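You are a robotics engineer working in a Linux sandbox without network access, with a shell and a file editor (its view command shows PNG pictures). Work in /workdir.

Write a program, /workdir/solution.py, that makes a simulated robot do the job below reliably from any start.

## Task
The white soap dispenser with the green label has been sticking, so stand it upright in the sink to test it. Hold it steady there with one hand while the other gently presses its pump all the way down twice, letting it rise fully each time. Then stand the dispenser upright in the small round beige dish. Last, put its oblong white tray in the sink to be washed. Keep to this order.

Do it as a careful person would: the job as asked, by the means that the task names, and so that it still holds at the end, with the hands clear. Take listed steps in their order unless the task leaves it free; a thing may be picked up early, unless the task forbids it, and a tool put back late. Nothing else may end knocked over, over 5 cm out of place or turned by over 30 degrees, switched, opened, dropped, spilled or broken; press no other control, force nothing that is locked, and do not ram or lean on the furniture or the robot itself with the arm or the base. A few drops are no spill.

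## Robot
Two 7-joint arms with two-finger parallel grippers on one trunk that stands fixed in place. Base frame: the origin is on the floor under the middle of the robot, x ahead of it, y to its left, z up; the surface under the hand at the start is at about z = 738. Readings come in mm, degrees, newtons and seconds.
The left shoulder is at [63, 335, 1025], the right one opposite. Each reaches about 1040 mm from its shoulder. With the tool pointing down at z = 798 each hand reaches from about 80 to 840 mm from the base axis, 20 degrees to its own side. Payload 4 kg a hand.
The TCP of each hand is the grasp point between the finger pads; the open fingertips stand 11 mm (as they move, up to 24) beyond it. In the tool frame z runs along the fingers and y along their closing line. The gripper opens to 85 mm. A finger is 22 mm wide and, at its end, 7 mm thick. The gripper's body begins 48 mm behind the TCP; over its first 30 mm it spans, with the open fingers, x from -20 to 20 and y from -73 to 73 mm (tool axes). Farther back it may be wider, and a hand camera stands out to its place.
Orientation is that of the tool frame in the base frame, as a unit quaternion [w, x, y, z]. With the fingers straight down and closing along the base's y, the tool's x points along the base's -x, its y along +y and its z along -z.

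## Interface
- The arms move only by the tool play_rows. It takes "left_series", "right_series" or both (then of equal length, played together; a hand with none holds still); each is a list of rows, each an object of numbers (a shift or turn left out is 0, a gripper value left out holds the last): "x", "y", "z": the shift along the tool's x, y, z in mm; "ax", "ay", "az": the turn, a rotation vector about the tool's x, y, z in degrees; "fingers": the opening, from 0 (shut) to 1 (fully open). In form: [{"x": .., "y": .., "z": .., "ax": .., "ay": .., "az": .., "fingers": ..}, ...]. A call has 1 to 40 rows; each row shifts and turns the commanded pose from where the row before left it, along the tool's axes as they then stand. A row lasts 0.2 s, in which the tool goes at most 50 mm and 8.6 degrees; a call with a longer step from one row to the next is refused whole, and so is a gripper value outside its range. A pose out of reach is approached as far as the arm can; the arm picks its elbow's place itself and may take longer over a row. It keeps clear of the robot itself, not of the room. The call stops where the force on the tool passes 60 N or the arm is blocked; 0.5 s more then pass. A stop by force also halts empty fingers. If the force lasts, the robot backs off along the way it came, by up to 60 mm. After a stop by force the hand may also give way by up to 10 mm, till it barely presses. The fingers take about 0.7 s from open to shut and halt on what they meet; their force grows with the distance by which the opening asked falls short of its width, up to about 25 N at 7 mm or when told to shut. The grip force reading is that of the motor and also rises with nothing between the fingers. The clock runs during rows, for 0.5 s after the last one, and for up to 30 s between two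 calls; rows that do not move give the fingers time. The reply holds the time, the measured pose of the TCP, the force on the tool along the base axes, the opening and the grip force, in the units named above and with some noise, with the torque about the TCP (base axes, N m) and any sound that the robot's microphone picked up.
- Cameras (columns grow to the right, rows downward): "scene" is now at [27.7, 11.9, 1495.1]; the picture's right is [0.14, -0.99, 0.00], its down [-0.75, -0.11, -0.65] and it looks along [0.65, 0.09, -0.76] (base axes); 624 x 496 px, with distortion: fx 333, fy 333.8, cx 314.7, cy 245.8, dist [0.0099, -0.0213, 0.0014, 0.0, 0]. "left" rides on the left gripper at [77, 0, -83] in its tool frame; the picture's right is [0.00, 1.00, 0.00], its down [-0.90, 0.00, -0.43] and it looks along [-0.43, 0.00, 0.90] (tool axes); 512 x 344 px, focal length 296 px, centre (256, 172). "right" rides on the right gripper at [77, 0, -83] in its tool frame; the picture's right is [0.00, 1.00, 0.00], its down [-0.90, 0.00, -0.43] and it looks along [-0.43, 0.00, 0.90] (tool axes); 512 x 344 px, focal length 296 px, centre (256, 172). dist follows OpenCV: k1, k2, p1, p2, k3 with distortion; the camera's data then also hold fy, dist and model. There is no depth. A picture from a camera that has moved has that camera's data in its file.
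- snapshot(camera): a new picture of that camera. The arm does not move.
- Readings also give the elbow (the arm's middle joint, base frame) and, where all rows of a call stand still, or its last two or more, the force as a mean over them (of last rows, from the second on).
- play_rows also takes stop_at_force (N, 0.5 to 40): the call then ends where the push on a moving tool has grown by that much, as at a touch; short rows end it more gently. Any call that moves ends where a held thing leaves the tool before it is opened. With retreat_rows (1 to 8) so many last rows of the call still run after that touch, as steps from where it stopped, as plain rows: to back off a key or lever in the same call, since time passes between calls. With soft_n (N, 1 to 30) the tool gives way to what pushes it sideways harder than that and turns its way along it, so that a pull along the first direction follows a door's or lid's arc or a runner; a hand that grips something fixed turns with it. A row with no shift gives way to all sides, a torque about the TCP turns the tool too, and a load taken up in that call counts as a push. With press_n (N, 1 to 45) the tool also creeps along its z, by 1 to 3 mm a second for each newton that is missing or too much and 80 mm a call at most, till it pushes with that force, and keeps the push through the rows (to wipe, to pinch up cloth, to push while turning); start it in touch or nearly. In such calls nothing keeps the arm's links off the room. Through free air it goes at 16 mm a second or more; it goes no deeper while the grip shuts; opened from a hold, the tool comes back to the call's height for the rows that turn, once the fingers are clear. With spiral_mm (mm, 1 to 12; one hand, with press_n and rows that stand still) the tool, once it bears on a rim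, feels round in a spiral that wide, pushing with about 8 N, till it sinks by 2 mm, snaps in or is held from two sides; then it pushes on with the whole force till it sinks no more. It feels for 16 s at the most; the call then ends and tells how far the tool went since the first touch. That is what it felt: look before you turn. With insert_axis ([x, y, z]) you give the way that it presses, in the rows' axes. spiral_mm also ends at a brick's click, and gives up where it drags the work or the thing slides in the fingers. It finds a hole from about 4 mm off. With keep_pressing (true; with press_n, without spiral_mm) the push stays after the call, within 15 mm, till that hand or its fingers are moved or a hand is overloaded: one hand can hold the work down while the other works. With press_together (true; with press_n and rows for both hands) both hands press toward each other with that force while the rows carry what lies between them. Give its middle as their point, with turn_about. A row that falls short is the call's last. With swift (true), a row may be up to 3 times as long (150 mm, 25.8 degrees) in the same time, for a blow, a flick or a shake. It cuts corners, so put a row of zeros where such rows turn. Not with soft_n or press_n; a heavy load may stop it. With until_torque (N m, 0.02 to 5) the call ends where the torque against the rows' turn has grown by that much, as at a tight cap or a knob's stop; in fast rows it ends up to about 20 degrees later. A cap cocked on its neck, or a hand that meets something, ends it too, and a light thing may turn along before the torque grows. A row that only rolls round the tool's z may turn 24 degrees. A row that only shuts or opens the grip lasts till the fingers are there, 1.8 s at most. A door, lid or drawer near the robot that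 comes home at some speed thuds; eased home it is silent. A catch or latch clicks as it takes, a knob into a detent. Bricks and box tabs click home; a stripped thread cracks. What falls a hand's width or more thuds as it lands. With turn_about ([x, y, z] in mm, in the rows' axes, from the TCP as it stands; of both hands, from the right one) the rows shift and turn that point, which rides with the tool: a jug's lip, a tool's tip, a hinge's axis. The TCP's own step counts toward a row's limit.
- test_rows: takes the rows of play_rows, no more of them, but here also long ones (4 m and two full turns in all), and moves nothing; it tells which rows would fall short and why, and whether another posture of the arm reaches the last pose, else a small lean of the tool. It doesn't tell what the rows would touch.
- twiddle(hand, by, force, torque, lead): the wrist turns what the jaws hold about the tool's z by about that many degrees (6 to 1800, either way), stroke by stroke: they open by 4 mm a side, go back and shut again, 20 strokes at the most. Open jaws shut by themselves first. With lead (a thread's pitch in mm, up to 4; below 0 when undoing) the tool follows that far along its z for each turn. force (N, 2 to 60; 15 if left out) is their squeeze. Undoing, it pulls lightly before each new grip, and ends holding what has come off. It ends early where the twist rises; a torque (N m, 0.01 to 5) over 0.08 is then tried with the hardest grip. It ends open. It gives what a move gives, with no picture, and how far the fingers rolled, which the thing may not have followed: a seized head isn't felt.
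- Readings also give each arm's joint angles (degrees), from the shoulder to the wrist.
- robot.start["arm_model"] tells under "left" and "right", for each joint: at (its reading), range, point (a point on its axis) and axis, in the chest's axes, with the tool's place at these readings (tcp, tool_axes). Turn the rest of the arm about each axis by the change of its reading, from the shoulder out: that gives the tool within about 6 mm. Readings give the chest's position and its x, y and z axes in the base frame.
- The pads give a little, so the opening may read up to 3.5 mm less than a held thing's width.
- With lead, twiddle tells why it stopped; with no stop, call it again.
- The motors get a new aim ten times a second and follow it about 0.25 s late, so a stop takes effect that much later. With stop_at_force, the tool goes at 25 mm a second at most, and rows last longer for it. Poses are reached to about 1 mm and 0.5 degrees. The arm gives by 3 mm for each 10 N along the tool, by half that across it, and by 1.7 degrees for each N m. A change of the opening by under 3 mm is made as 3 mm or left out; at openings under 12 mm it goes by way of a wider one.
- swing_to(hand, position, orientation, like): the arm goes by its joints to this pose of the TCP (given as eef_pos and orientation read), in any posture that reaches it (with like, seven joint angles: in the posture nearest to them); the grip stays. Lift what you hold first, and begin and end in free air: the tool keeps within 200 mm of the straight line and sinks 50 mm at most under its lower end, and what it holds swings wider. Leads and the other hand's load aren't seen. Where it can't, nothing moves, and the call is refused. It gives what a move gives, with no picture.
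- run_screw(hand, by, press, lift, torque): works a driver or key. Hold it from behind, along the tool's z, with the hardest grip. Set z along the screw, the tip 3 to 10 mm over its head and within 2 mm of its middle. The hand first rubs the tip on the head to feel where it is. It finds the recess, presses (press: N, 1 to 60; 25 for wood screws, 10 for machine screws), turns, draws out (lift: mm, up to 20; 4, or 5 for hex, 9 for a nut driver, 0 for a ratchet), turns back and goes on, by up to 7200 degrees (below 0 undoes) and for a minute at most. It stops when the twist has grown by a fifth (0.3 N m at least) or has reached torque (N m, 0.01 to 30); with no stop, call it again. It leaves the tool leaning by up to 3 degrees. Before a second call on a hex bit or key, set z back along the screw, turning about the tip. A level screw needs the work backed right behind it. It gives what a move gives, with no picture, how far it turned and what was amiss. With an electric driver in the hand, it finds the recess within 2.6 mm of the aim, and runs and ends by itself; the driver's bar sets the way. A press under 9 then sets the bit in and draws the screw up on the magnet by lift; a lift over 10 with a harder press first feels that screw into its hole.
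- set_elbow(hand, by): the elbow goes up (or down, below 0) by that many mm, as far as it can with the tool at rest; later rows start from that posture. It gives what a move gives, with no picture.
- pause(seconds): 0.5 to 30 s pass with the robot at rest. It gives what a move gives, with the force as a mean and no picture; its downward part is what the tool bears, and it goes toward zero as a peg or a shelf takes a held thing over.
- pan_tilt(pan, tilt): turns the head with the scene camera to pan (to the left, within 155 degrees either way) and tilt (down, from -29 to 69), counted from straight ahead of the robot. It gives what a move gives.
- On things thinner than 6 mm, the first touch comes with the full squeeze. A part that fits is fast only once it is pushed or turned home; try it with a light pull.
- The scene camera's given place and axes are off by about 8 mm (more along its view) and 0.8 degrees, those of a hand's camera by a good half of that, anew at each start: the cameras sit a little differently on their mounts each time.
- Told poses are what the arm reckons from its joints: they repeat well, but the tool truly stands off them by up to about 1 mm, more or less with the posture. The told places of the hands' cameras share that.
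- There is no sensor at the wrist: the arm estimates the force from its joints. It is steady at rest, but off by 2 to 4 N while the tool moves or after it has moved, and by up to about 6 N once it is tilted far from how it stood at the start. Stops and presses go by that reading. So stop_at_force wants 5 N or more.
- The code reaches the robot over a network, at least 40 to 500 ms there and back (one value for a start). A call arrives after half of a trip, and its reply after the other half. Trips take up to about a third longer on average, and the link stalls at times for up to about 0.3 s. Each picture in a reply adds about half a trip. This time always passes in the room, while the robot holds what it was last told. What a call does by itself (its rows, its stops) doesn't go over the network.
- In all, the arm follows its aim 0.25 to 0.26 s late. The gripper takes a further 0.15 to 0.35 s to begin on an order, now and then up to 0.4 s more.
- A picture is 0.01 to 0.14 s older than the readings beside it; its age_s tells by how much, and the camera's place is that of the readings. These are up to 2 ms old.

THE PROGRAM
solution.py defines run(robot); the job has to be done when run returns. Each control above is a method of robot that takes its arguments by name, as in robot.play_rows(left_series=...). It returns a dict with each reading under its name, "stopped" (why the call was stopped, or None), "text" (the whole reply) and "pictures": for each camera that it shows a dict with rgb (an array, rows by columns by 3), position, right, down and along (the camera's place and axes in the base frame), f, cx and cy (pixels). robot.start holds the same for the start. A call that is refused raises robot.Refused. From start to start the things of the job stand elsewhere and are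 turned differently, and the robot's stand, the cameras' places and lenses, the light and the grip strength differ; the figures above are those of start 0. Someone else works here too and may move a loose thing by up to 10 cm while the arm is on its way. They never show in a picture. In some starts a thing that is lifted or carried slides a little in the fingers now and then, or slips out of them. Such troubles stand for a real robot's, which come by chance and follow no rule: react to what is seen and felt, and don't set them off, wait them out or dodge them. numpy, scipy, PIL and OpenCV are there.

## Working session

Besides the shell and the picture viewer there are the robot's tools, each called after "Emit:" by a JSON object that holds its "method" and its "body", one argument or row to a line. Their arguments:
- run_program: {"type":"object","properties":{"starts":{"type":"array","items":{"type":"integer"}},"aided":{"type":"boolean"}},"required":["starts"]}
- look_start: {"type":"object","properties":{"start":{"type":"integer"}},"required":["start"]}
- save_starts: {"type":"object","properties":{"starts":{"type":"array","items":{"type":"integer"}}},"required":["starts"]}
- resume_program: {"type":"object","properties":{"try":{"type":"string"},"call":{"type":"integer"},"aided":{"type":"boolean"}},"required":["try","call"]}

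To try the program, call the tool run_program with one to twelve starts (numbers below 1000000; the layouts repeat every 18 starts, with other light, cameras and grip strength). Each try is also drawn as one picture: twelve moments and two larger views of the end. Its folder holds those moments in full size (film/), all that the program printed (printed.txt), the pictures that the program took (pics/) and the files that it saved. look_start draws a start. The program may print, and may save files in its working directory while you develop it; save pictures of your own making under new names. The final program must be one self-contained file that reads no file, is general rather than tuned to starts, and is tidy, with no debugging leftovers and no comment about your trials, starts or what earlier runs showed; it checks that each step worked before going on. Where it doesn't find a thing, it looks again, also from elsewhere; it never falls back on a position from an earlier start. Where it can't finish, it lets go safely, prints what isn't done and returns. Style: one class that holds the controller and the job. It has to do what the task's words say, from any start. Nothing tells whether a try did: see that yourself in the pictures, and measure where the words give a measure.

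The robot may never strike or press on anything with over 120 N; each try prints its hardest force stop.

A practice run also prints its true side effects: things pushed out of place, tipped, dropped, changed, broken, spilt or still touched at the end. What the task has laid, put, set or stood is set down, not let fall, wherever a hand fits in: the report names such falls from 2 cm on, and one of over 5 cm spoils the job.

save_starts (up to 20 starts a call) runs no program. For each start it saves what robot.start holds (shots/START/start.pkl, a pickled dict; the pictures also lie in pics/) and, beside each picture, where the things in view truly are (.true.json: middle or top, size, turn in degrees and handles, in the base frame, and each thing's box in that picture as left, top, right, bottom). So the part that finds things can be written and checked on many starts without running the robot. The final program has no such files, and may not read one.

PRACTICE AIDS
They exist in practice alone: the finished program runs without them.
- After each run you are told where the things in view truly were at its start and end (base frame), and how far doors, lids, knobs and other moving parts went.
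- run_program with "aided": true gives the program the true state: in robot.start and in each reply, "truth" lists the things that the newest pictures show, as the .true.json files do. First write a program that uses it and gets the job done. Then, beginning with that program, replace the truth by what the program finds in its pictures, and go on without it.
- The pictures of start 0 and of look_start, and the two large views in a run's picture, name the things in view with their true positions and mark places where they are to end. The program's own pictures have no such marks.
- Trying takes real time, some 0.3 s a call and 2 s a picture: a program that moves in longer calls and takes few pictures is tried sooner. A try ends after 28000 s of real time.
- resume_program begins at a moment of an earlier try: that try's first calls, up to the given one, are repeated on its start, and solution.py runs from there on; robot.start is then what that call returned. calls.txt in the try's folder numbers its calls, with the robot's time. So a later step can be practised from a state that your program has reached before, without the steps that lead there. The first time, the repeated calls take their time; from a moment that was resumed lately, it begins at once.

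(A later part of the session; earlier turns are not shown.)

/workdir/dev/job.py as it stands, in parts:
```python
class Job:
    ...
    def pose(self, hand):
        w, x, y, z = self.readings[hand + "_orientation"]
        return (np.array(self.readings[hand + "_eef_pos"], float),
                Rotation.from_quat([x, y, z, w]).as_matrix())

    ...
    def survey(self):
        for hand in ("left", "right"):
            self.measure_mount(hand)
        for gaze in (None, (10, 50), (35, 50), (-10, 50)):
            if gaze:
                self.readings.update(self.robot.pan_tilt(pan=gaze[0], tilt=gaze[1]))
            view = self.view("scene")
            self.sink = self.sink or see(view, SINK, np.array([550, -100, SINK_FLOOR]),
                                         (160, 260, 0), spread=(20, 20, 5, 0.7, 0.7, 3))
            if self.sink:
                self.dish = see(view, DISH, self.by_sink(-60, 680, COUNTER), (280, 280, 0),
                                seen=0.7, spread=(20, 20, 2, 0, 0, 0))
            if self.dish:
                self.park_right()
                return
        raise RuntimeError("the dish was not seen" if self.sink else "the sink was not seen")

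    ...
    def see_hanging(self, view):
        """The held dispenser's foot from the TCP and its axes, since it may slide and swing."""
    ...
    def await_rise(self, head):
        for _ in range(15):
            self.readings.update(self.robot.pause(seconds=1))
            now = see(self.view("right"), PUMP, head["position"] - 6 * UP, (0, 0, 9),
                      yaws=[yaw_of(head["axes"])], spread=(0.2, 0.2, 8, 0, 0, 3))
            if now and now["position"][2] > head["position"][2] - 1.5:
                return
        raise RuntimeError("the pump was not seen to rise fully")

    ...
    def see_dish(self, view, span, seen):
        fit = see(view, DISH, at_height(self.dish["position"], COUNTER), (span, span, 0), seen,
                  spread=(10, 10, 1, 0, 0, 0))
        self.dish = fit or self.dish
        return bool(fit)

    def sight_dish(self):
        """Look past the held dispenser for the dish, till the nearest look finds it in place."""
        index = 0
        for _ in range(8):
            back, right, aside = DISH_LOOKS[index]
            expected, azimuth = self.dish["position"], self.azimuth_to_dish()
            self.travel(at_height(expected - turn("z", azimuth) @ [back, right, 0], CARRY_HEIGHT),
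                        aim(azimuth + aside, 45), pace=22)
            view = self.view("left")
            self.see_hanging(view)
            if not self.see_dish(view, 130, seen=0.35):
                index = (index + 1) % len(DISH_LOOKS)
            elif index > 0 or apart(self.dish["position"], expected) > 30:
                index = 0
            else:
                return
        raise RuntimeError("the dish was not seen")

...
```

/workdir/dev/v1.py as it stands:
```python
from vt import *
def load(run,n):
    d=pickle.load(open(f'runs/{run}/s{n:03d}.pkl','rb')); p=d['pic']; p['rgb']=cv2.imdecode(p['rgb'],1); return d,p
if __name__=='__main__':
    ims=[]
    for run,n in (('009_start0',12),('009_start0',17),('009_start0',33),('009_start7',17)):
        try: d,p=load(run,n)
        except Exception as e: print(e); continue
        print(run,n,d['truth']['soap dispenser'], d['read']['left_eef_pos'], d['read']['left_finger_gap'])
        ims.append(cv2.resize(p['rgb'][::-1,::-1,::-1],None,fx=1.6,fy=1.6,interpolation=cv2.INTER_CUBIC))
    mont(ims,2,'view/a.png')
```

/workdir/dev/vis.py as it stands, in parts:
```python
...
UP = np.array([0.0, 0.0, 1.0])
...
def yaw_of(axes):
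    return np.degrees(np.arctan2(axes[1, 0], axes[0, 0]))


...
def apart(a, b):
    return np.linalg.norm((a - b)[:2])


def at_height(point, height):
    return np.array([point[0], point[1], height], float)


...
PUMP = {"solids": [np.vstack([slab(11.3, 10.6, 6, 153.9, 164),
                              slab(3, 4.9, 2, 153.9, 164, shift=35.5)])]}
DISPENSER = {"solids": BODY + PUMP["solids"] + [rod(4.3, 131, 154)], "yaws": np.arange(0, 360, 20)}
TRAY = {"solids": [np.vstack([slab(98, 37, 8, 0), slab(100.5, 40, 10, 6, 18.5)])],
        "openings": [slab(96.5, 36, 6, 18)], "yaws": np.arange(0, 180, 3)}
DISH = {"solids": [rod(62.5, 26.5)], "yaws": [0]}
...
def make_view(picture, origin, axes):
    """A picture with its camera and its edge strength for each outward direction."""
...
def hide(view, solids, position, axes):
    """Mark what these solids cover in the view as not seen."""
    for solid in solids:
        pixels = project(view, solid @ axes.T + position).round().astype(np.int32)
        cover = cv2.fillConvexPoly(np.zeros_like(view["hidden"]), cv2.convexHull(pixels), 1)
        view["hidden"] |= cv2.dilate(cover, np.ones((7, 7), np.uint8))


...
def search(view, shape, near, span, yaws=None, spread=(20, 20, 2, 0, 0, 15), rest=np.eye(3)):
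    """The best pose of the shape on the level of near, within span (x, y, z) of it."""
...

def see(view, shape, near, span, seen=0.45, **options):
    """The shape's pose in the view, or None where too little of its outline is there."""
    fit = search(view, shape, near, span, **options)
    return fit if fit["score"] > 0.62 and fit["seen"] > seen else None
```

```bash
cd /workdir; sed -i 's/(160, 260, 0), spread=(20, 20, 5, 0.7, 0.7, 3))/(160, 260, 10), spread=(20, 20, 6, 0.7, 0.7, 3))/; s/seen=0.7, spread=(20, 20, 2, 0, 0, 0))/seen=0.7, spread=(20, 20, 12, 0, 0, 0))/' dev/job.py; cat > dev/v7.py <<'E'
from v1 import *
def views(run):
    out={}
    for f in pickle.load(open(f'runs/{run}/fits.pkl','rb')):
        out.setdefault(f[0],[]).append(f)
    return out
def mk(run,fs,last=True):
    f=fs[-1]; d,p=load(run,f[0]); v=make_view(p,f[3],f[4]); H=v['hidden'].shape; v['hidden']=np.unpackbits(f[5])[:H[0]*H[1]].reshape(H); return v,d
fmt=lambda f:'%.2f/%.2f'%(f['score'],f['seen'])
for run in sorted(glob.glob('runs/012_start*')):
    run=run[5:]; V=views(run); sx=[f for f in V[3] if f[1]=='sink'][0][2]['position']; out=[]
    trays=[n for n in V if V[n][-1][1]=='tray']; dishes=[n for n in V if V[n][-1][1]=='dish' and n>3]; pumps=[n for n in V if V[n][-1][1]=='pump']
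    v,d=mk(run,V[trays[0]])
    out+=['disp@deck',fmt(search(v,DISPENSER,at_height(sx+[235,190,0],923),(60,260,0))),'disp@sink',fmt(search(v,DISPENSER,at_height(sx+[0,120,0],738),(140,220,0))),'tray@sink',fmt(search(v,TRAY,at_height(sx+[0,170,0],738),(130,130,0)))]
    v,d=mk(run,V[trays[-1]])
    out+=['tray@deck',fmt(search(v,TRAY,at_height(sx+[235,190,0],919),(70,220,0),yaws=np.arange(54,127,3)))]
    f=V[trays[-1]][-1][2]; hide(v,TRAY['solids'],f['position'],f['axes']); out+=['masked',fmt(search(v,TRAY,at_height(sx+[0,170,0],738),(130,130,0)))]
    v,d=mk(run,V[dishes[0]]); f=V[dishes[0]][-1][2]; hide(v,DISH['solids'],f['position'],f['axes'])
    out+=['dish',fmt(search(v,DISH,f['position'],(130,130,0),spread=(10,10,1,0,0,0)))]
    v,d=mk(run,V[dishes[1]]); f=V[dishes[1]][-1][2]
    out+=['arcs']+[fmt(search(v,DISH,f['position']+[30*np.cos(a),30*np.sin(a),0],(6,6,0),spread=(10,10,1,0,0,0))) for a in np.arange(6)*1.047]
    v,d=mk(run,V[pumps[1]]); h=V[pumps[0]][-1][2]
    out+=['pump']+['%.1f'%(search(v,PUMP,h['position']+(k-6)*UP,(0,0,9),yaws=[yaw_of(h['axes'])],spread=(.2,.2,8,0,0,3))['position'][2]-h['position'][2]) for k in (0,5,13)]
    print(run,*out)
E
python3 dev/v7.py; grep -h "SEE pump" runs/012*/log.txt | cut -c1-80
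```

```text
012_start1 disp@deck 0.37/0.99 disp@sink 0.49/0.83 tray@sink 0.52/0.74 tray@deck 0.51/0.38 masked 0.53/0.88 dish 0.98/0.12 arcs 0.25/0.13 0.30/0.12 0.20/0.13 0.25/0.13 0.69/0.07 0.55/0.04 pump 0.2 0.0 0.2
012_start2 disp@deck 0.31/0.99 disp@sink 0.45/0.82 tray@sink 0.53/0.77 tray@deck 0.49/0.40 masked 0.56/0.90 dish 0.51/0.50 arcs 0.31/0.16 0.28/0.17 0.23/0.21 0.17/0.14 0.25/0.05 0.31/0.07 pump 0.1 0.2 0.4
012_start4 disp@deck 0.58/0.32 disp@sink 0.83/0.38 tray@sink 0.44/0.88 tray@deck 0.48/0.33 masked 0.47/1.00 dish 0.92/0.09 arcs 0.17/0.14 0.96/0.12 0.21/0.14 0.13/0.07 0.77/0.10 0.32/0.05 pump -0.6 -0.5 -0.6
012_start6 disp@deck 0.42/0.82 disp@sink 0.55/0.74 tray@sink 0.55/0.78 tray@deck 0.72/0.26 masked 0.54/1.00 dish 0.41/0.19 arcs 0.61/0.18 0.37/0.20 0.35/0.18 0.32/0.10 0.48/0.10 0.40/0.07 pump 0.5 0.5 0.6
012_start7 disp@deck 0.62/0.27 disp@sink 0.78/0.31 tray@sink 0.48/0.80 tray@deck 0.51/0.35 masked 0.51/0.86 dish 0.92/0.16 arcs 0.14/0.13 0.27/0.14 0.22/0.10 0.33/0.06 0.62/0.06 0.60/0.06 pump -1.3 -1.3 7.8
012_start8 disp@deck 0.60/0.36 disp@sink 0.64/0.60 tray@sink 0.37/0.88 tray@deck 0.67/0.27 masked 0.50/0.88 dish 0.72/0.12 arcs 0.25/0.13 0.33/0.14 0.24/0.13 0.24/0.09 0.45/0.05 0.41/0.02 pump 0.9 0.8 1.0
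   SEE pump 31 [650.8, -56.6, 738.0] tilt 0 yaw 75 score 0.87 seen 0.83 ERR [-0.
   SEE pump 49 [650.8, -56.6, 738.2] tilt 0 yaw 75 score 0.78 seen 0.78 ERR [-0.
   SEE pump 68 [650.8, -56.6, 739.0] tilt 0 yaw 75 score 0.85 seen 0.81 ERR [-0.
   SEE pump 31 [600.1, -61.5, 738.0] tilt 0 yaw 85 score 0.88 seen 0.80 ERR [0.1
   SEE pump 51 [600.1, -61.5, 738.1] tilt 0 yaw 85 score 0.87 seen 0.80 ERR [1.1
   SEE pump 71 [600.1, -61.5, 739.0] tilt 0 yaw 85 score 0.89 seen 0.80 ERR [0.1
   SEE pump 31 [594.0, -53.3, 738.0] tilt 0 yaw -93 score 0.82 seen 0.70 ERR [-1
   SEE pump 49 [594.0, -53.3, 737.4] tilt 0 yaw -94 score 0.81 seen 0.70 ERR [0.
   SEE pump 67 [594.0, -53.3, 738.0] tilt 0 yaw -94 score 0.84 seen 0.68 ERR [0.
   SEE pump 31 [645.1, -49.4, 738.0] tilt 0 yaw 74 score 0.82 seen 0.79 ERR [0.1
   SEE pump 48 [645.1, -49.4, 738.5] tilt 0 yaw 74 score 0.83 seen 0.77 ERR [0.1
   SEE pump 65 [645.1, -49.4, 738.9] tilt 0 yaw 74 score 0.85 seen 0.78 ERR [0.1
   SEE pump 31 [609.1, -67.3, 738.0] tilt 0 yaw -105 score 0.85 seen 0.63 ERR [-
   SEE pump 54 [609.1, -67.3, 736.7] tilt 0 yaw -105 score 0.83 seen 0.65 ERR [-
   SEE pump 77 [609.1, -67.3, 736.7] tilt 0 yaw -105 score 0.84 seen 0.64 ERR [0
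   SEE pump 31 [637.4, -54.3, 738.0] tilt 0 yaw -110 score 0.84 seen 0.67 ERR [-
   SEE pump 49 [637.4, -54.3, 738.9] tilt 0 yaw -110 score 0.83 seen 0.67 ERR [-
   SEE pump 67 [637.4, -54.3, 738.5] tilt 0 yaw -110 score 0.84 seen 0.65 ERR [-
```

```bash
cd /workdir; python3 - <<'E'
v=open('dev/vis.py').read()
v=v.replace('def see(view, shape, near, span, seen=0.45, **options):','def see(view, shape, near, span, seen=0.45, score=0.68, **options):').replace('fit["score"] > 0.62 and','fit["score"] > score and')
open('dev/vis.py','w').write(v)
s=open('dev/job.py').read()
s=s.replace('(160, 260, 10), spread=','(160, 260, 10), score=0.62, spread=')
s=s.replace('head["position"][2] - 1.5','head["position"][2] - 2')
s=s.replace('''        self.see_hanging(view)
        if not self.see_dish(view, 6, seen=0.04):
''','''        foot = self.pose("left")[0] + self.see_hanging(view)[0]
        if not self.see_dish(view, 6, seen=0.04) or apart(self.dish["position"], foot) > 15:
''')
open('dev/job.py','w').write(s)
E
cat dev/vis.py dev/job.py dev/dbg.py > solution.py; python3 -c "import solution"
```

```text
(no output)
```

Emit:
{"method": "run_program", "body": {
  "starts": [3,5,9,10,11,12,13,14,15,16,17,20],
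  "aided": true
}}

```text
start 3: the program ran to its end; ended at 200 s after 104 calls; force stops 0; side effects: none; picture: runs/015_start3/film.png
truly, at the start (base frame, mm): soap dispenser middle [800.0, 75.0, 991.0], turned -90.0 degrees; kitchen sink top [562.0, -160.0, 738.0], turned 0.0 degrees; soap dispenser pump middle [800.0, 85.0, 1081.0], slid to -0.0 (shut 0.0, open 13.0); spoon dish middle [351.0, 421.0, 929.0], turned -82.0 degrees; soap tray middle [800.0, 30.0, 928.0], turned 0.0 degrees; faucet spout middle [733.0, -289.0, 1228.0], turned to 60.0 degrees (shut 0.0, open 60.0)
truly, at the end (base frame, mm): soap dispenser middle [353.0, 424.0, 990.0], turned -3.0 degrees; kitchen sink top [562.0, -160.0, 738.0], turned 0.0 degrees; soap dispenser pump middle [343.0, 424.0, 1079.0], slid to -0.0 (shut 0.0, open 13.0); spoon dish middle [351.0, 421.0, 929.0], turned -82.0 degrees; soap tray middle [561.0, -13.0, 747.0], turned -1.0 degrees; faucet spout middle [733.0, -289.0, 1228.0], turned to 60.0 degrees (shut 0.0, open 60.0); faucet lever middle [790.0, -283.0, 998.0], turned to 0.0 degrees (shut 0.0, open 45.0); left tip-out tray middle [297.0, 88.0, 747.0], turned to -0.0 degrees (shut 0.0, open 40.0); dish brush middle [745.0, 376.0, 1039.0], turned -135.0 degrees; bottle brush middle [801.0, 364.0, 1037.0], turned 41.0 degrees
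truly, parts that move: soap dispenser pump slides from 0 (shut) to 13 (open) mm: -0 at the start, -0 to 13 on the way, -0 at the end; faucet spout turns from 0 (shut) to 60 (open) degrees: 60 at the start, 60 to 60 on the way, 60 at the end; faucet lever turns from 0 (shut) to 45 (open) degrees: 0 at the start, 0 to 0 on the way, 0 at the end; sink window left crank turns from 0 (shut) to 720 (open) degrees: 0 at the start, 0 to 0 on the way, 0 at the end; left tip-out tray turns from 0 (shut) to 40 (open) degrees: -0 at the start, -0 to -0 on the way, -0 at the end; right tip-out tray turns from 0 (shut) to 40 (open) degrees: -0 at the start, -0 to -0 on the way, -0 at the end
104 The job is done.

start 5: the program ran to its end; ended at 194 s after 110 calls; force stops 0; side effects: none; picture: runs/015_start5/film.png
truly, at the start (base frame, mm): soap dispenser middle [800.0, 75.0, 991.0], turned -90.0 degrees; kitchen sink top [562.0, -160.0, 738.0], turned 0.0 degrees; soap dispenser pump middle [800.0, 85.0, 1081.0], slid to -0.0 (shut 0.0, open 13.0); spoon dish middle [400.0, 428.0, 929.0], turned -171.0 degrees; soap tray middle [800.0, 30.0, 928.0], turned 0.0 degrees; faucet spout middle [733.0, -289.0, 1228.0], turned to 60.0 degrees (shut 0.0, open 60.0)
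truly, at the end (base frame, mm): soap dispenser middle [401.0, 429.0, 990.0], turned -8.0 degrees; kitchen sink top [562.0, -160.0, 738.0], turned 0.0 degrees; soap dispenser pump middle [391.0, 431.0, 1079.0], slid to -0.0 (shut 0.0, open 13.0); spoon dish middle [400.0, 428.0, 929.0], turned -171.0 degrees; soap tray middle [582.0, 1.0, 747.0], turned 0.0 degrees; faucet spout middle [733.0, -289.0, 1228.0], turned to 60.0 degrees (shut 0.0, open 60.0); dish brush middle [745.0, 376.0, 1039.0], turned -135.0 degrees; faucet lever middle [790.0, -283.0, 998.0], turned to 0.0 degrees (shut 0.0, open 45.0); left tip-out tray middle [297.0, 88.0, 747.0], turned to -0.0 degrees (shut 0.0, open 40.0); bottle brush middle [801.0, 364.0, 1037.0], turned 41.0 degrees; stoneware crock middle [775.0, 390.0, 986.0], turned 0.0 degrees
truly, parts that move: soap dispenser pump slides from 0 (shut) to 13 (open) mm: -0 at the start, -0 to 13 on the way, -0 at the end; faucet spout turns from 0 (shut) to 60 (open) degrees: 60 at the start, 60 to 60 on the way, 60 at the end; faucet lever turns from 0 (shut) to 45 (open) degrees: 0 at the start, 0 to 0 on the way, 0 at the end; sink window left crank turns from 0 (shut) to 720 (open) degrees: 0 at the start, 0 to 0 on the way, 0 at the end; left tip-out tray turns from 0 (shut) to 40 (open) degrees: -0 at the start, -0 to -0 on the way, -0 at the end; right tip-out tray turns from 0 (shut) to 40 (open) degrees: -0 at the start, -0 to -0 on the way, -0 at the end
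72 Trying to press the pump twice: the right hand fell short of its goal.
110 The job is done.

start 9: the program ran to its end; ended at 164 s after 94 calls; force stops 0; side effects: none; picture: runs/015_start9/film.png
truly, at the start (base frame, mm): soap dispenser middle [800.0, 75.0, 991.0], turned -90.0 degrees; kitchen sink top [562.0, -160.0, 738.0], turned 0.0 degrees; soap dispenser pump middle [800.0, 85.0, 1081.0], slid to -0.0 (shut 0.0, open 13.0); spoon dish middle [380.0, 500.0, 929.0], turned -147.0 degrees; soap tray middle [800.0, 30.0, 928.0], turned 0.0 degrees; faucet spout middle [733.0, -289.0, 1228.0], turned to 60.0 degrees (shut 0.0, open 60.0)
truly, at the end (base frame, mm): soap dispenser middle [666.0, -50.0, 807.0], turned -105.0 degrees; kitchen sink top [562.0, -160.0, 738.0], turned 0.0 degrees; soap dispenser pump middle [669.0, -40.0, 896.0], slid to -0.0 (shut 0.0, open 13.0); soap tray middle [800.0, 30.0, 928.0], turned 0.0 degrees; faucet lever middle [790.0, -283.0, 998.0], turned to 0.0 degrees (shut 0.0, open 45.0); sink stopper middle [800.0, 205.0, 933.0], turned 0.0 degrees; faucet spout middle [733.0, -289.0, 1228.0], turned to 60.0 degrees (shut 0.0, open 60.0); left tip-out tray middle [297.0, 88.0, 747.0], turned to -0.0 degrees (shut 0.0, open 40.0); mint plant middle [900.0, -119.0, 1326.0], turned 0.0 degrees; bottle brush middle [801.0, 364.0, 1037.0], turned 41.0 degrees; pothos cutting middle [875.0, 141.0, 1340.0], turned 0.0 degrees
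truly, parts that move: soap dispenser pump slides from 0 (shut) to 13 (open) mm: -0 at the start, -0 to 13 on the way, -0 at the end; faucet spout turns from 0 (shut) to 60 (open) degrees: 60 at the start, 60 to 60 on the way, 60 at the end; faucet lever turns from 0 (shut) to 45 (open) degrees: 0 at the start, 0 to 0 on the way, 0 at the end; sink window left crank turns from 0 (shut) to 720 (open) degrees: 0 at the start, 0 to 0 on the way, 0 at the end; left tip-out tray turns from 0 (shut) to 40 (open) degrees: -0 at the start, -0 to -0 on the way, -0 at the end
68 Trying to press the pump twice: the right hand fell short of its goal.
72 Trying to press the pump twice: the right hand fell short of its goal.
76 Trying to press the pump twice: the right hand fell short of its goal.
80 Trying to press the pump twice: the right hand fell short of its goal.
84 Trying to press the pump twice: the right hand fell short of its goal.
88 Trying to press the pump twice: the right hand fell short of its goal.
89 Trying to take the right hand clear: the right hand fell short of its goal.
90 Trying to take the right hand clear: the right hand fell short of its goal.
94 Not done: press the pump twice; stand the dispenser in the dish; put the tray in the sink.

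start 10: the program ran to its end; ended at 168 s after 101 calls; force stops 0; side effects: none; picture: runs/015_start10/film.png
truly, at the start (base frame, mm): soap dispenser middle [750.0, 75.0, 991.0], turned -90.0 degrees; kitchen sink top [512.0, -160.0, 738.0], turned 0.0 degrees; soap dispenser pump middle [750.0, 85.0, 1081.0], slid to -0.0 (shut 0.0, open 13.0); spoon dish middle [382.0, 451.0, 929.0], turned -47.0 degrees; soap tray middle [750.0, 30.0, 928.0], turned 0.0 degrees; faucet spout middle [683.0, -289.0, 1228.0], turned to 60.0 degrees (shut 0.0, open 60.0); dish brush middle [695.0, 376.0, 1039.0], turned -135.0 degrees
truly, at the end (base frame, mm): soap dispenser middle [384.0, 455.0, 990.0], turned -8.0 degrees; kitchen sink top [512.0, -160.0, 738.0], turned 0.0 degrees; soap dispenser pump middle [374.0, 456.0, 1079.0], slid to -0.0 (shut 0.0, open 13.0); spoon dish middle [382.0, 451.0, 929.0], turned -47.0 degrees; soap tray middle [519.0, 4.0, 747.0], turned 0.0 degrees; faucet spout middle [683.0, -289.0, 1228.0], turned to 60.0 degrees (shut 0.0, open 60.0); sink stopper middle [750.0, 205.0, 933.0], turned 0.0 degrees; dish brush middle [695.0, 376.0, 1039.0], turned -135.0 degrees; faucet lever middle [740.0, -283.0, 998.0], turned to 0.0 degrees (shut 0.0, open 45.0); left tip-out tray middle [247.0, 88.0, 747.0], turned to -0.0 degrees (shut 0.0, open 40.0); bottle brush middle [751.0, 364.0, 1037.0], turned 41.0 degrees; stoneware crock middle [725.0, 390.0, 986.0], turned 0.0 degrees
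truly, parts that move: soap dispenser pump slides from 0 (shut) to 13 (open) mm: -0 at the start, -0 to 13 on the way, -0 at the end; faucet spout turns from 0 (shut) to 60 (open) degrees: 60 at the start, 60 to 60 on the way, 60 at the end; faucet lever turns from 0 (shut) to 45 (open) degrees: 0 at the start, 0 to 0 on the way, 0 at the end; sink window left crank turns from 0 (shut) to 720 (open) degrees: 0 at the start, 0 to 0 on the way, 0 at the end; left tip-out tray turns from 0 (shut) to 40 (open) degrees: -0 at the start, -0 to -0 on the way, -0 at the end; right tip-out tray turns from 0 (shut) to 40 (open) degrees: -0 at the start, -0 to -0 on the way, -0 at the end
101 The job is done.

start 11: the program ran to its end; ended at 213 s after 128 calls; force stops 0; side effects: none; picture: runs/015_start11/film.png
truly, at the start (base frame, mm): soap dispenser middle [800.0, 75.0, 991.0], turned -90.0 degrees; kitchen sink top [562.0, -160.0, 738.0], turned 0.0 degrees; soap dispenser pump middle [800.0, 85.0, 1081.0], slid to -0.0 (shut 0.0, open 13.0); spoon dish middle [505.0, 543.0, 929.0], turned 69.0 degrees; soap tray middle [800.0, 30.0, 928.0], turned 0.0 degrees; faucet spout middle [733.0, -289.0, 1228.0], turned to 60.0 degrees (shut 0.0, open 60.0)
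truly, at the end (base frame, mm): soap dispenser middle [505.0, 544.0, 990.0], turned -34.0 degrees; kitchen sink top [562.0, -160.0, 738.0], turned 0.0 degrees; soap dispenser pump middle [497.0, 549.0, 1079.0], slid to -0.0 (shut 0.0, open 13.0); spoon dish middle [505.0, 543.0, 929.0], turned 69.0 degrees; soap tray middle [562.0, -14.0, 747.0], turned 0.0 degrees; faucet spout middle [733.0, -289.0, 1228.0], turned to 60.0 degrees (shut 0.0, open 60.0); faucet lever middle [790.0, -283.0, 998.0], turned to 0.0 degrees (shut 0.0, open 45.0); left tip-out tray middle [297.0, 88.0, 747.0], turned to -0.0 degrees (shut 0.0, open 40.0); dish brush middle [745.0, 376.0, 1039.0], turned -135.0 degrees; bottle brush middle [801.0, 364.0, 1037.0], turned 41.0 degrees
truly, parts that move: soap dispenser pump slides from 0 (shut) to 13 (open) mm: -0 at the start, -0 to 13 on the way, -0 at the end; faucet spout turns from 0 (shut) to 60 (open) degrees: 60 at the start, 60 to 60 on the way, 60 at the end; faucet lever turns from 0 (shut) to 45 (open) degrees: 0 at the start, 0 to 0 on the way, 0 at the end; sink window left crank turns from 0 (shut) to 720 (open) degrees: 0 at the start, 0 to 0 on the way, 0 at the end; left tip-out tray turns from 0 (shut) to 40 (open) degrees: -0 at the start, -0 to -0 on the way, -0 at the end; right tip-out tray turns from 0 (shut) to 40 (open) degrees: -0 at the start, -0 to -0 on the way, -0 at the end
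15 Trying to stand the dispenser in the sink: the dispenser slipped out of the fingers.
91 Trying to stand the dispenser in the dish: the dispenser slid down in the fingers.
128 The job is done.

start 12: the program ran to its end; ended at 158 s after 106 calls; force stops 0; side effects: none; picture: runs/015_start12/film.png
truly, at the start (base frame, mm): soap dispenser middle [747.0, -34.0, 991.0], turned 96.0 degrees; kitchen sink top [512.0, -160.0, 738.0], turned 0.0 degrees; soap dispenser pump middle [748.0, -44.0, 1081.0], slid to -0.0 (shut 0.0, open 13.0); spoon dish middle [422.0, 357.0, 929.0], turned -106.0 degrees; soap tray middle [742.0, 11.0, 928.0], turned -174.0 degrees; faucet spout middle [683.0, -289.0, 1228.0], turned to 60.0 degrees (shut 0.0, open 60.0)
truly, at the end (base frame, mm): kitchen sink top [512.0, -160.0, 738.0], turned 0.0 degrees; spoon dish middle [422.0, 357.0, 929.0], turned -106.0 degrees; soap tray middle [504.0, -17.0, 747.0], turned -180.0 degrees; faucet spout middle [683.0, -289.0, 1228.0], turned to 60.0 degrees (shut 0.0, open 60.0); sink stopper middle [750.0, 205.0, 933.0], turned 0.0 degrees; left tip-out tray middle [247.0, 88.0, 747.0], turned to -0.0 degrees (shut 0.0, open 40.0); faucet lever middle [740.0, -283.0, 998.0], turned to 0.0 degrees (shut 0.0, open 45.0); dish brush middle [695.0, 376.0, 1039.0], turned -135.0 degrees; bottle brush middle [751.0, 364.0, 1037.0], turned 41.0 degrees
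truly, parts that move: soap dispenser pump slides from 0 (shut) to 13 (open) mm: -0 at the start, -0 to 13 on the way, -0 at the end; faucet spout turns from 0 (shut) to 60 (open) degrees: 60 at the start, 60 to 60 on the way, 60 at the end; faucet lever turns from 0 (shut) to 45 (open) degrees: 0 at the start, 0 to 0 on the way, 0 at the end; sink window left crank turns from 0 (shut) to 720 (open) degrees: 0 at the start, 0 to 0 on the way, 0 at the end; left tip-out tray turns from 0 (shut) to 40 (open) degrees: -0 at the start, -0 to -0 on the way, -0 at the end; right tip-out tray turns from 0 (shut) to 40 (open) degrees: -0 at the start, -0 to -0 on the way, -0 at the end
106 The job is done.

start 13: the program ran to its end; ended at 47 s after 32 calls; force stops 0; side effects: none; picture: runs/015_start13/film.png
truly, at the start (base frame, mm): soap dispenser middle [800.0, 75.0, 991.0], turned -90.0 degrees; kitchen sink top [562.0, -160.0, 738.0], turned 0.0 degrees; soap dispenser pump middle [800.0, 85.0, 1081.0], slid to -0.0 (shut 0.0, open 13.0); spoon dish middle [478.0, 508.0, 929.0], turned -47.0 degrees; soap tray middle [800.0, 30.0, 928.0], turned 0.0 degrees; faucet spout middle [733.0, -289.0, 1228.0], turned to 60.0 degrees (shut 0.0, open 60.0)
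truly, at the end (base frame, mm): soap dispenser middle [653.0, -53.0, 807.0], turned -132.0 degrees; kitchen sink top [562.0, -160.0, 738.0], turned 0.0 degrees; soap dispenser pump middle [659.0, -44.0, 897.0], slid to -0.0 (shut 0.0, open 13.0); soap tray middle [800.0, 30.0, 928.0], turned 0.0 degrees; faucet lever middle [790.0, -283.0, 998.0], turned to 0.0 degrees (shut 0.0, open 45.0); sink stopper middle [800.0, 205.0, 933.0], turned 0.0 degrees; faucet spout middle [733.0, -289.0, 1228.0], turned to 60.0 degrees (shut 0.0, open 60.0); left tip-out tray middle [297.0, 88.0, 747.0], turned to -0.0 degrees (shut 0.0, open 40.0); right tip-out tray middle [297.0, -346.0, 747.0], turned to -0.0 degrees (shut 0.0, open 40.0)
truly, parts that move: soap dispenser pump slides from 0 (shut) to 13 (open) mm: -0 at the start, -0 to -0 on the way, -0 at the end; faucet spout turns from 0 (shut) to 60 (open) degrees: 60 at the start, 60 to 60 on the way, 60 at the end; faucet lever turns from 0 (shut) to 45 (open) degrees: 0 at the start, 0 to 0 on the way, 0 at the end; sink window left crank turns from 0 (shut) to 720 (open) degrees: 0 at the start, 0 to 0 on the way, 0 at the end; left tip-out tray turns from 0 (shut) to 40 (open) degrees: -0 at the start, -0 to -0 on the way, -0 at the end; right tip-out tray turns from 0 (shut) to 40 (open) degrees: -0 at the start, -0 to -0 on the way, -0 at the end
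16 Trying to stand the dispenser in the sink: the dispenser was not seen in the fingers.
18 Trying to stand the dispenser in the sink: the dispenser was not seen in the fingers.
20 Trying to stand the dispenser in the sink: the dispenser was not seen in the fingers.
22 Trying to stand the dispenser in the sink: the dispenser was not seen in the fingers.
24 Trying to stand the dispenser in the sink: the dispenser was not seen in the fingers.
26 Trying to stand the dispenser in the sink: the dispenser was not seen in the fingers.
32 Not done: stand the dispenser in the sink; press the pump twice; stand the dispenser in the dish; put the tray in the sink.

start 14: the program ran to its end; ended at 180 s after 104 calls; force stops 0; side effects: none; picture: runs/015_start14/film.png
truly, at the start (base frame, mm): soap dispenser middle [800.0, 75.0, 991.0], turned -90.0 degrees; kitchen sink top [562.0, -160.0, 738.0], turned 0.0 degrees; soap dispenser pump middle [800.0, 85.0, 1081.0], slid to -0.0 (shut 0.0, open 13.0); spoon dish middle [496.0, 535.0, 929.0], turned -101.0 degrees; soap tray middle [800.0, 30.0, 928.0], turned 0.0 degrees; faucet spout middle [733.0, -289.0, 1228.0], turned to 60.0 degrees (shut 0.0, open 60.0)
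truly, at the end (base frame, mm): soap dispenser middle [656.0, -13.0, 807.0], turned -137.0 degrees; kitchen sink top [562.0, -160.0, 738.0], turned 0.0 degrees; soap dispenser pump middle [664.0, -5.0, 897.0], slid to -0.0 (shut 0.0, open 13.0); soap tray middle [800.0, 30.0, 928.0], turned 0.0 degrees; sink stopper middle [800.0, 205.0, 933.0], turned 0.0 degrees; faucet lever middle [790.0, -283.0, 998.0], turned to 0.0 degrees (shut 0.0, open 45.0); faucet spout middle [733.0, -289.0, 1228.0], turned to 60.0 degrees (shut 0.0, open 60.0); left tip-out tray middle [297.0, 88.0, 747.0], turned to -0.0 degrees (shut 0.0, open 40.0); dish brush middle [745.0, 376.0, 1039.0], turned -135.0 degrees
truly, parts that move: soap dispenser pump slides from 0 (shut) to 13 (open) mm: -0 at the start, -0 to 13 on the way, -0 at the end; faucet spout turns from 0 (shut) to 60 (open) degrees: 60 at the start, 60 to 60 on the way, 60 at the end; faucet lever turns from 0 (shut) to 45 (open) degrees: 0 at the start, 0 to 0 on the way, 0 at the end; sink window left crank turns from 0 (shut) to 720 (open) degrees: 0 at the start, 0 to 0 on the way, 0 at the end; left tip-out tray turns from 0 (shut) to 40 (open) degrees: -0 at the start, -0 to -0 on the way, -0 at the end
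70 Trying to stand the dispenser in the dish: the dispenser was not seen in the fingers.
77 Trying to stand the dispenser in the dish: the dispenser did not come down at the right height.
86 Trying to stand the dispenser in the dish: the dispenser was not seen in the fingers.
90 Trying to stand the dispenser in the dish: the dispenser was not seen in the fingers.
94 Trying to stand the dispenser in the dish: the dispenser was not seen in the fingers.
98 Trying to stand the dispenser in the dish: the dispenser was not seen in the fingers.
104 Not done: stand the dispenser in the dish; put the tray in the sink.

start 15: the program ran to its end; ended at 170 s after 109 calls; force stops 0; side effects: none; picture: runs/015_start15/film.png
truly, at the start (base frame, mm): soap dispenser middle [800.0, 75.0, 991.0], turned -90.0 degrees; kitchen sink top [562.0, -160.0, 738.0], turned 0.0 degrees; soap dispenser pump middle [800.0, 85.0, 1081.0], slid to -0.0 (shut 0.0, open 13.0); spoon dish middle [531.0, 430.0, 929.0], turned -94.0 degrees; soap tray middle [800.0, 30.0, 928.0], turned 0.0 degrees; faucet spout middle [733.0, -289.0, 1228.0], turned to 60.0 degrees (shut 0.0, open 60.0)
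truly, at the end (base frame, mm): soap dispenser middle [532.0, 433.0, 990.0], turned -32.0 degrees; kitchen sink top [562.0, -160.0, 738.0], turned 0.0 degrees; soap dispenser pump middle [524.0, 438.0, 1079.0], slid to -0.0 (shut 0.0, open 13.0); spoon dish middle [531.0, 430.0, 929.0], turned -94.0 degrees; soap tray middle [565.0, -4.0, 747.0], turned 1.0 degrees; sink stopper middle [800.0, 205.0, 933.0], turned 0.0 degrees; faucet spout middle [733.0, -289.0, 1228.0], turned to 60.0 degrees (shut 0.0, open 60.0); faucet lever middle [790.0, -283.0, 998.0], turned to 0.0 degrees (shut 0.0, open 45.0); left tip-out tray middle [297.0, 88.0, 747.0], turned to -0.0 degrees (shut 0.0, open 40.0); dish brush middle [745.0, 376.0, 1039.0], turned -135.0 degrees; bottle brush middle [801.0, 364.0, 1037.0], turned 41.0 degrees; stoneware crock middle [775.0, 390.0, 986.0], turned 0.0 degrees
truly, parts that move: soap dispenser pump slides from 0 (shut) to 13 (open) mm: -0 at the start, -0 to 13 on the way, -0 at the end; faucet spout turns from 0 (shut) to 60 (open) degrees: 60 at the start, 60 to 60 on the way, 60 at the end; faucet lever turns from 0 (shut) to 45 (open) degrees: 0 at the start, 0 to 0 on the way, 0 at the end; sink window left crank turns from 0 (shut) to 720 (open) degrees: 0 at the start, 0 to 0 on the way, 0 at the end; left tip-out tray turns from 0 (shut) to 40 (open) degrees: -0 at the start, -0 to -0 on the way, -0 at the end; right tip-out tray turns from 0 (shut) to 40 (open) degrees: -0 at the start, -0 to -0 on the way, -0 at the end
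109 The job is done.

start 16: the program ran to its end; ended at 177 s after 101 calls; force stops 0; side effects: none; picture: runs/015_start16/film.png
truly, at the start (base frame, mm): soap dispenser middle [800.0, 75.0, 991.0], turned -90.0 degrees; kitchen sink top [562.0, -160.0, 738.0], turned 0.0 degrees; soap dispenser pump middle [800.0, 85.0, 1081.0], slid to -0.0 (shut 0.0, open 13.0); spoon dish middle [502.0, 418.0, 929.0], turned -85.0 degrees; soap tray middle [800.0, 30.0, 928.0], turned 0.0 degrees; faucet spout middle [733.0, -289.0, 1228.0], turned to 60.0 degrees (shut 0.0, open 60.0)
truly, at the end (base frame, mm): soap dispenser middle [502.0, 420.0, 990.0], turned -28.0 degrees; kitchen sink top [562.0, -160.0, 738.0], turned 0.0 degrees; soap dispenser pump middle [494.0, 425.0, 1079.0], slid to -0.0 (shut 0.0, open 13.0); spoon dish middle [502.0, 418.0, 929.0], turned -85.0 degrees; soap tray middle [565.0, -13.0, 747.0], turned -1.0 degrees; faucet spout middle [733.0, -289.0, 1228.0], turned to 60.0 degrees (shut 0.0, open 60.0); faucet lever middle [790.0, -283.0, 998.0], turned to 0.0 degrees (shut 0.0, open 45.0); left tip-out tray middle [297.0, 88.0, 747.0], turned to -0.0 degrees (shut 0.0, open 40.0); dish brush middle [745.0, 376.0, 1039.0], turned -135.0 degrees; bottle brush middle [801.0, 364.0, 1037.0], turned 41.0 degrees
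truly, parts that move: soap dispenser pump slides from 0 (shut) to 13 (open) mm: -0 at the start, -0 to 13 on the way, -0 at the end; faucet spout turns from 0 (shut) to 60 (open) degrees: 60 at the start, 60 to 60 on the way, 60 at the end; faucet lever turns from 0 (shut) to 45 (open) degrees: 0 at the start, 0 to 0 on the way, 0 at the end; sink window left crank turns from 0 (shut) to 720 (open) degrees: 0 at the start, 0 to 0 on the way, 0 at the end; left tip-out tray turns from 0 (shut) to 40 (open) degrees: -0 at the start, -0 to -0 on the way, -0 at the end; right tip-out tray turns from 0 (shut) to 40 (open) degrees: -0 at the start, -0 to -0 on the way, -0 at the end
101 The job is done.

start 17: the program ran to its end; ended at 146 s after 99 calls; force stops 0; side effects: none; picture: runs/015_start17/film.png
truly, at the start (base frame, mm): soap dispenser middle [750.0, 75.0, 991.0], turned -90.0 degrees; kitchen sink top [512.0, -160.0, 738.0], turned 0.0 degrees; soap dispenser pump middle [750.0, 85.0, 1081.0], slid to -0.0 (shut 0.0, open 13.0); spoon dish middle [491.0, 358.0, 929.0], turned -52.0 degrees; soap tray middle [750.0, 30.0, 928.0], turned 0.0 degrees; faucet spout middle [683.0, -289.0, 1228.0], turned to 60.0 degrees (shut 0.0, open 60.0); dish brush middle [695.0, 376.0, 1039.0], turned -135.0 degrees
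truly, at the end (base frame, mm): kitchen sink top [512.0, -160.0, 738.0], turned 0.0 degrees; soap tray middle [517.0, -3.0, 747.0], turned 0.0 degrees; faucet spout middle [683.0, -289.0, 1228.0], turned to 60.0 degrees (shut 0.0, open 60.0); faucet lever middle [740.0, -283.0, 998.0], turned to 0.0 degrees (shut 0.0, open 45.0); left tip-out tray middle [247.0, 88.0, 747.0], turned to -0.0 degrees (shut 0.0, open 40.0); dish brush middle [695.0, 376.0, 1039.0], turned -135.0 degrees; bottle brush middle [751.0, 364.0, 1037.0], turned 41.0 degrees
truly, parts that move: soap dispenser pump slides from 0 (shut) to 13 (open) mm: -0 at the start, -0 to 13 on the way, -0 at the end; faucet spout turns from 0 (shut) to 60 (open) degrees: 60 at the start, 60 to 60 on the way, 60 at the end; faucet lever turns from 0 (shut) to 45 (open) degrees: 0 at the start, 0 to 0 on the way, 0 at the end; sink window left crank turns from 0 (shut) to 720 (open) degrees: 0 at the start, 0 to 0 on the way, 0 at the end; left tip-out tray turns from 0 (shut) to 40 (open) degrees: -0 at the start, -0 to -0 on the way, -0 at the end; right tip-out tray turns from 0 (shut) to 40 (open) degrees: -0 at the start, -0 to -0 on the way, -0 at the end
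99 The job is done.

start 20: the program ran to its end; ended at 169 s after 106 calls; force stops 0; side effects: none; picture: runs/015_start20/film.png
truly, at the start (base frame, mm): soap dispenser middle [736.0, 29.0, 991.0], turned -80.0 degrees; kitchen sink top [512.0, -160.0, 738.0], turned 0.0 degrees; soap dispenser pump middle [734.0, 39.0, 1081.0], slid to -0.0 (shut 0.0, open 13.0); spoon dish middle [323.0, 481.0, 929.0], turned -109.0 degrees; soap tray middle [744.0, -15.0, 928.0], turned 10.0 degrees; faucet spout middle [683.0, -289.0, 1228.0], turned to 60.0 degrees (shut 0.0, open 60.0); dish brush middle [695.0, 376.0, 1039.0], turned -135.0 degrees
truly, at the end (base frame, mm): soap dispenser middle [324.0, 481.0, 990.0], turned 11.0 degrees; kitchen sink top [512.0, -160.0, 738.0], turned 0.0 degrees; soap dispenser pump middle [314.0, 479.0, 1079.0], slid to -0.0 (shut 0.0, open 13.0); spoon dish middle [323.0, 481.0, 929.0], turned -109.0 degrees; soap tray middle [536.0, -10.0, 747.0], turned 0.0 degrees; faucet spout middle [683.0, -289.0, 1228.0], turned to 60.0 degrees (shut 0.0, open 60.0); faucet lever middle [740.0, -283.0, 998.0], turned to 0.0 degrees (shut 0.0, open 45.0); dish brush middle [695.0, 376.0, 1039.0], turned -135.0 degrees; left tip-out tray middle [247.0, 88.0, 747.0], turned to -0.0 degrees (shut 0.0, open 40.0); bottle brush middle [751.0, 364.0, 1037.0], turned 41.0 degrees; stoneware crock middle [725.0, 390.0, 986.0], turned 0.0 degrees
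truly, parts that move: soap dispenser pump slides from 0 (shut) to 13 (open) mm: -0 at the start, -0 to 13 on the way, -0 at the end; faucet spout turns from 0 (shut) to 60 (open) degrees: 60 at the start, 60 to 60 on the way, 60 at the end; faucet lever turns from 0 (shut) to 45 (open) degrees: 0 at the start, 0 to 0 on the way, 0 at the end; sink window left crank turns from 0 (shut) to 720 (open) degrees: 0 at the start, 0 to 0 on the way, 0 at the end; left tip-out tray turns from 0 (shut) to 40 (open) degrees: -0 at the start, -0 to -0 on the way, -0 at the end; right tip-out tray turns from 0 (shut) to 40 (open) degrees: -0 at the start, -0 to -0 on the way, -0 at the end
106 The job is done.
```

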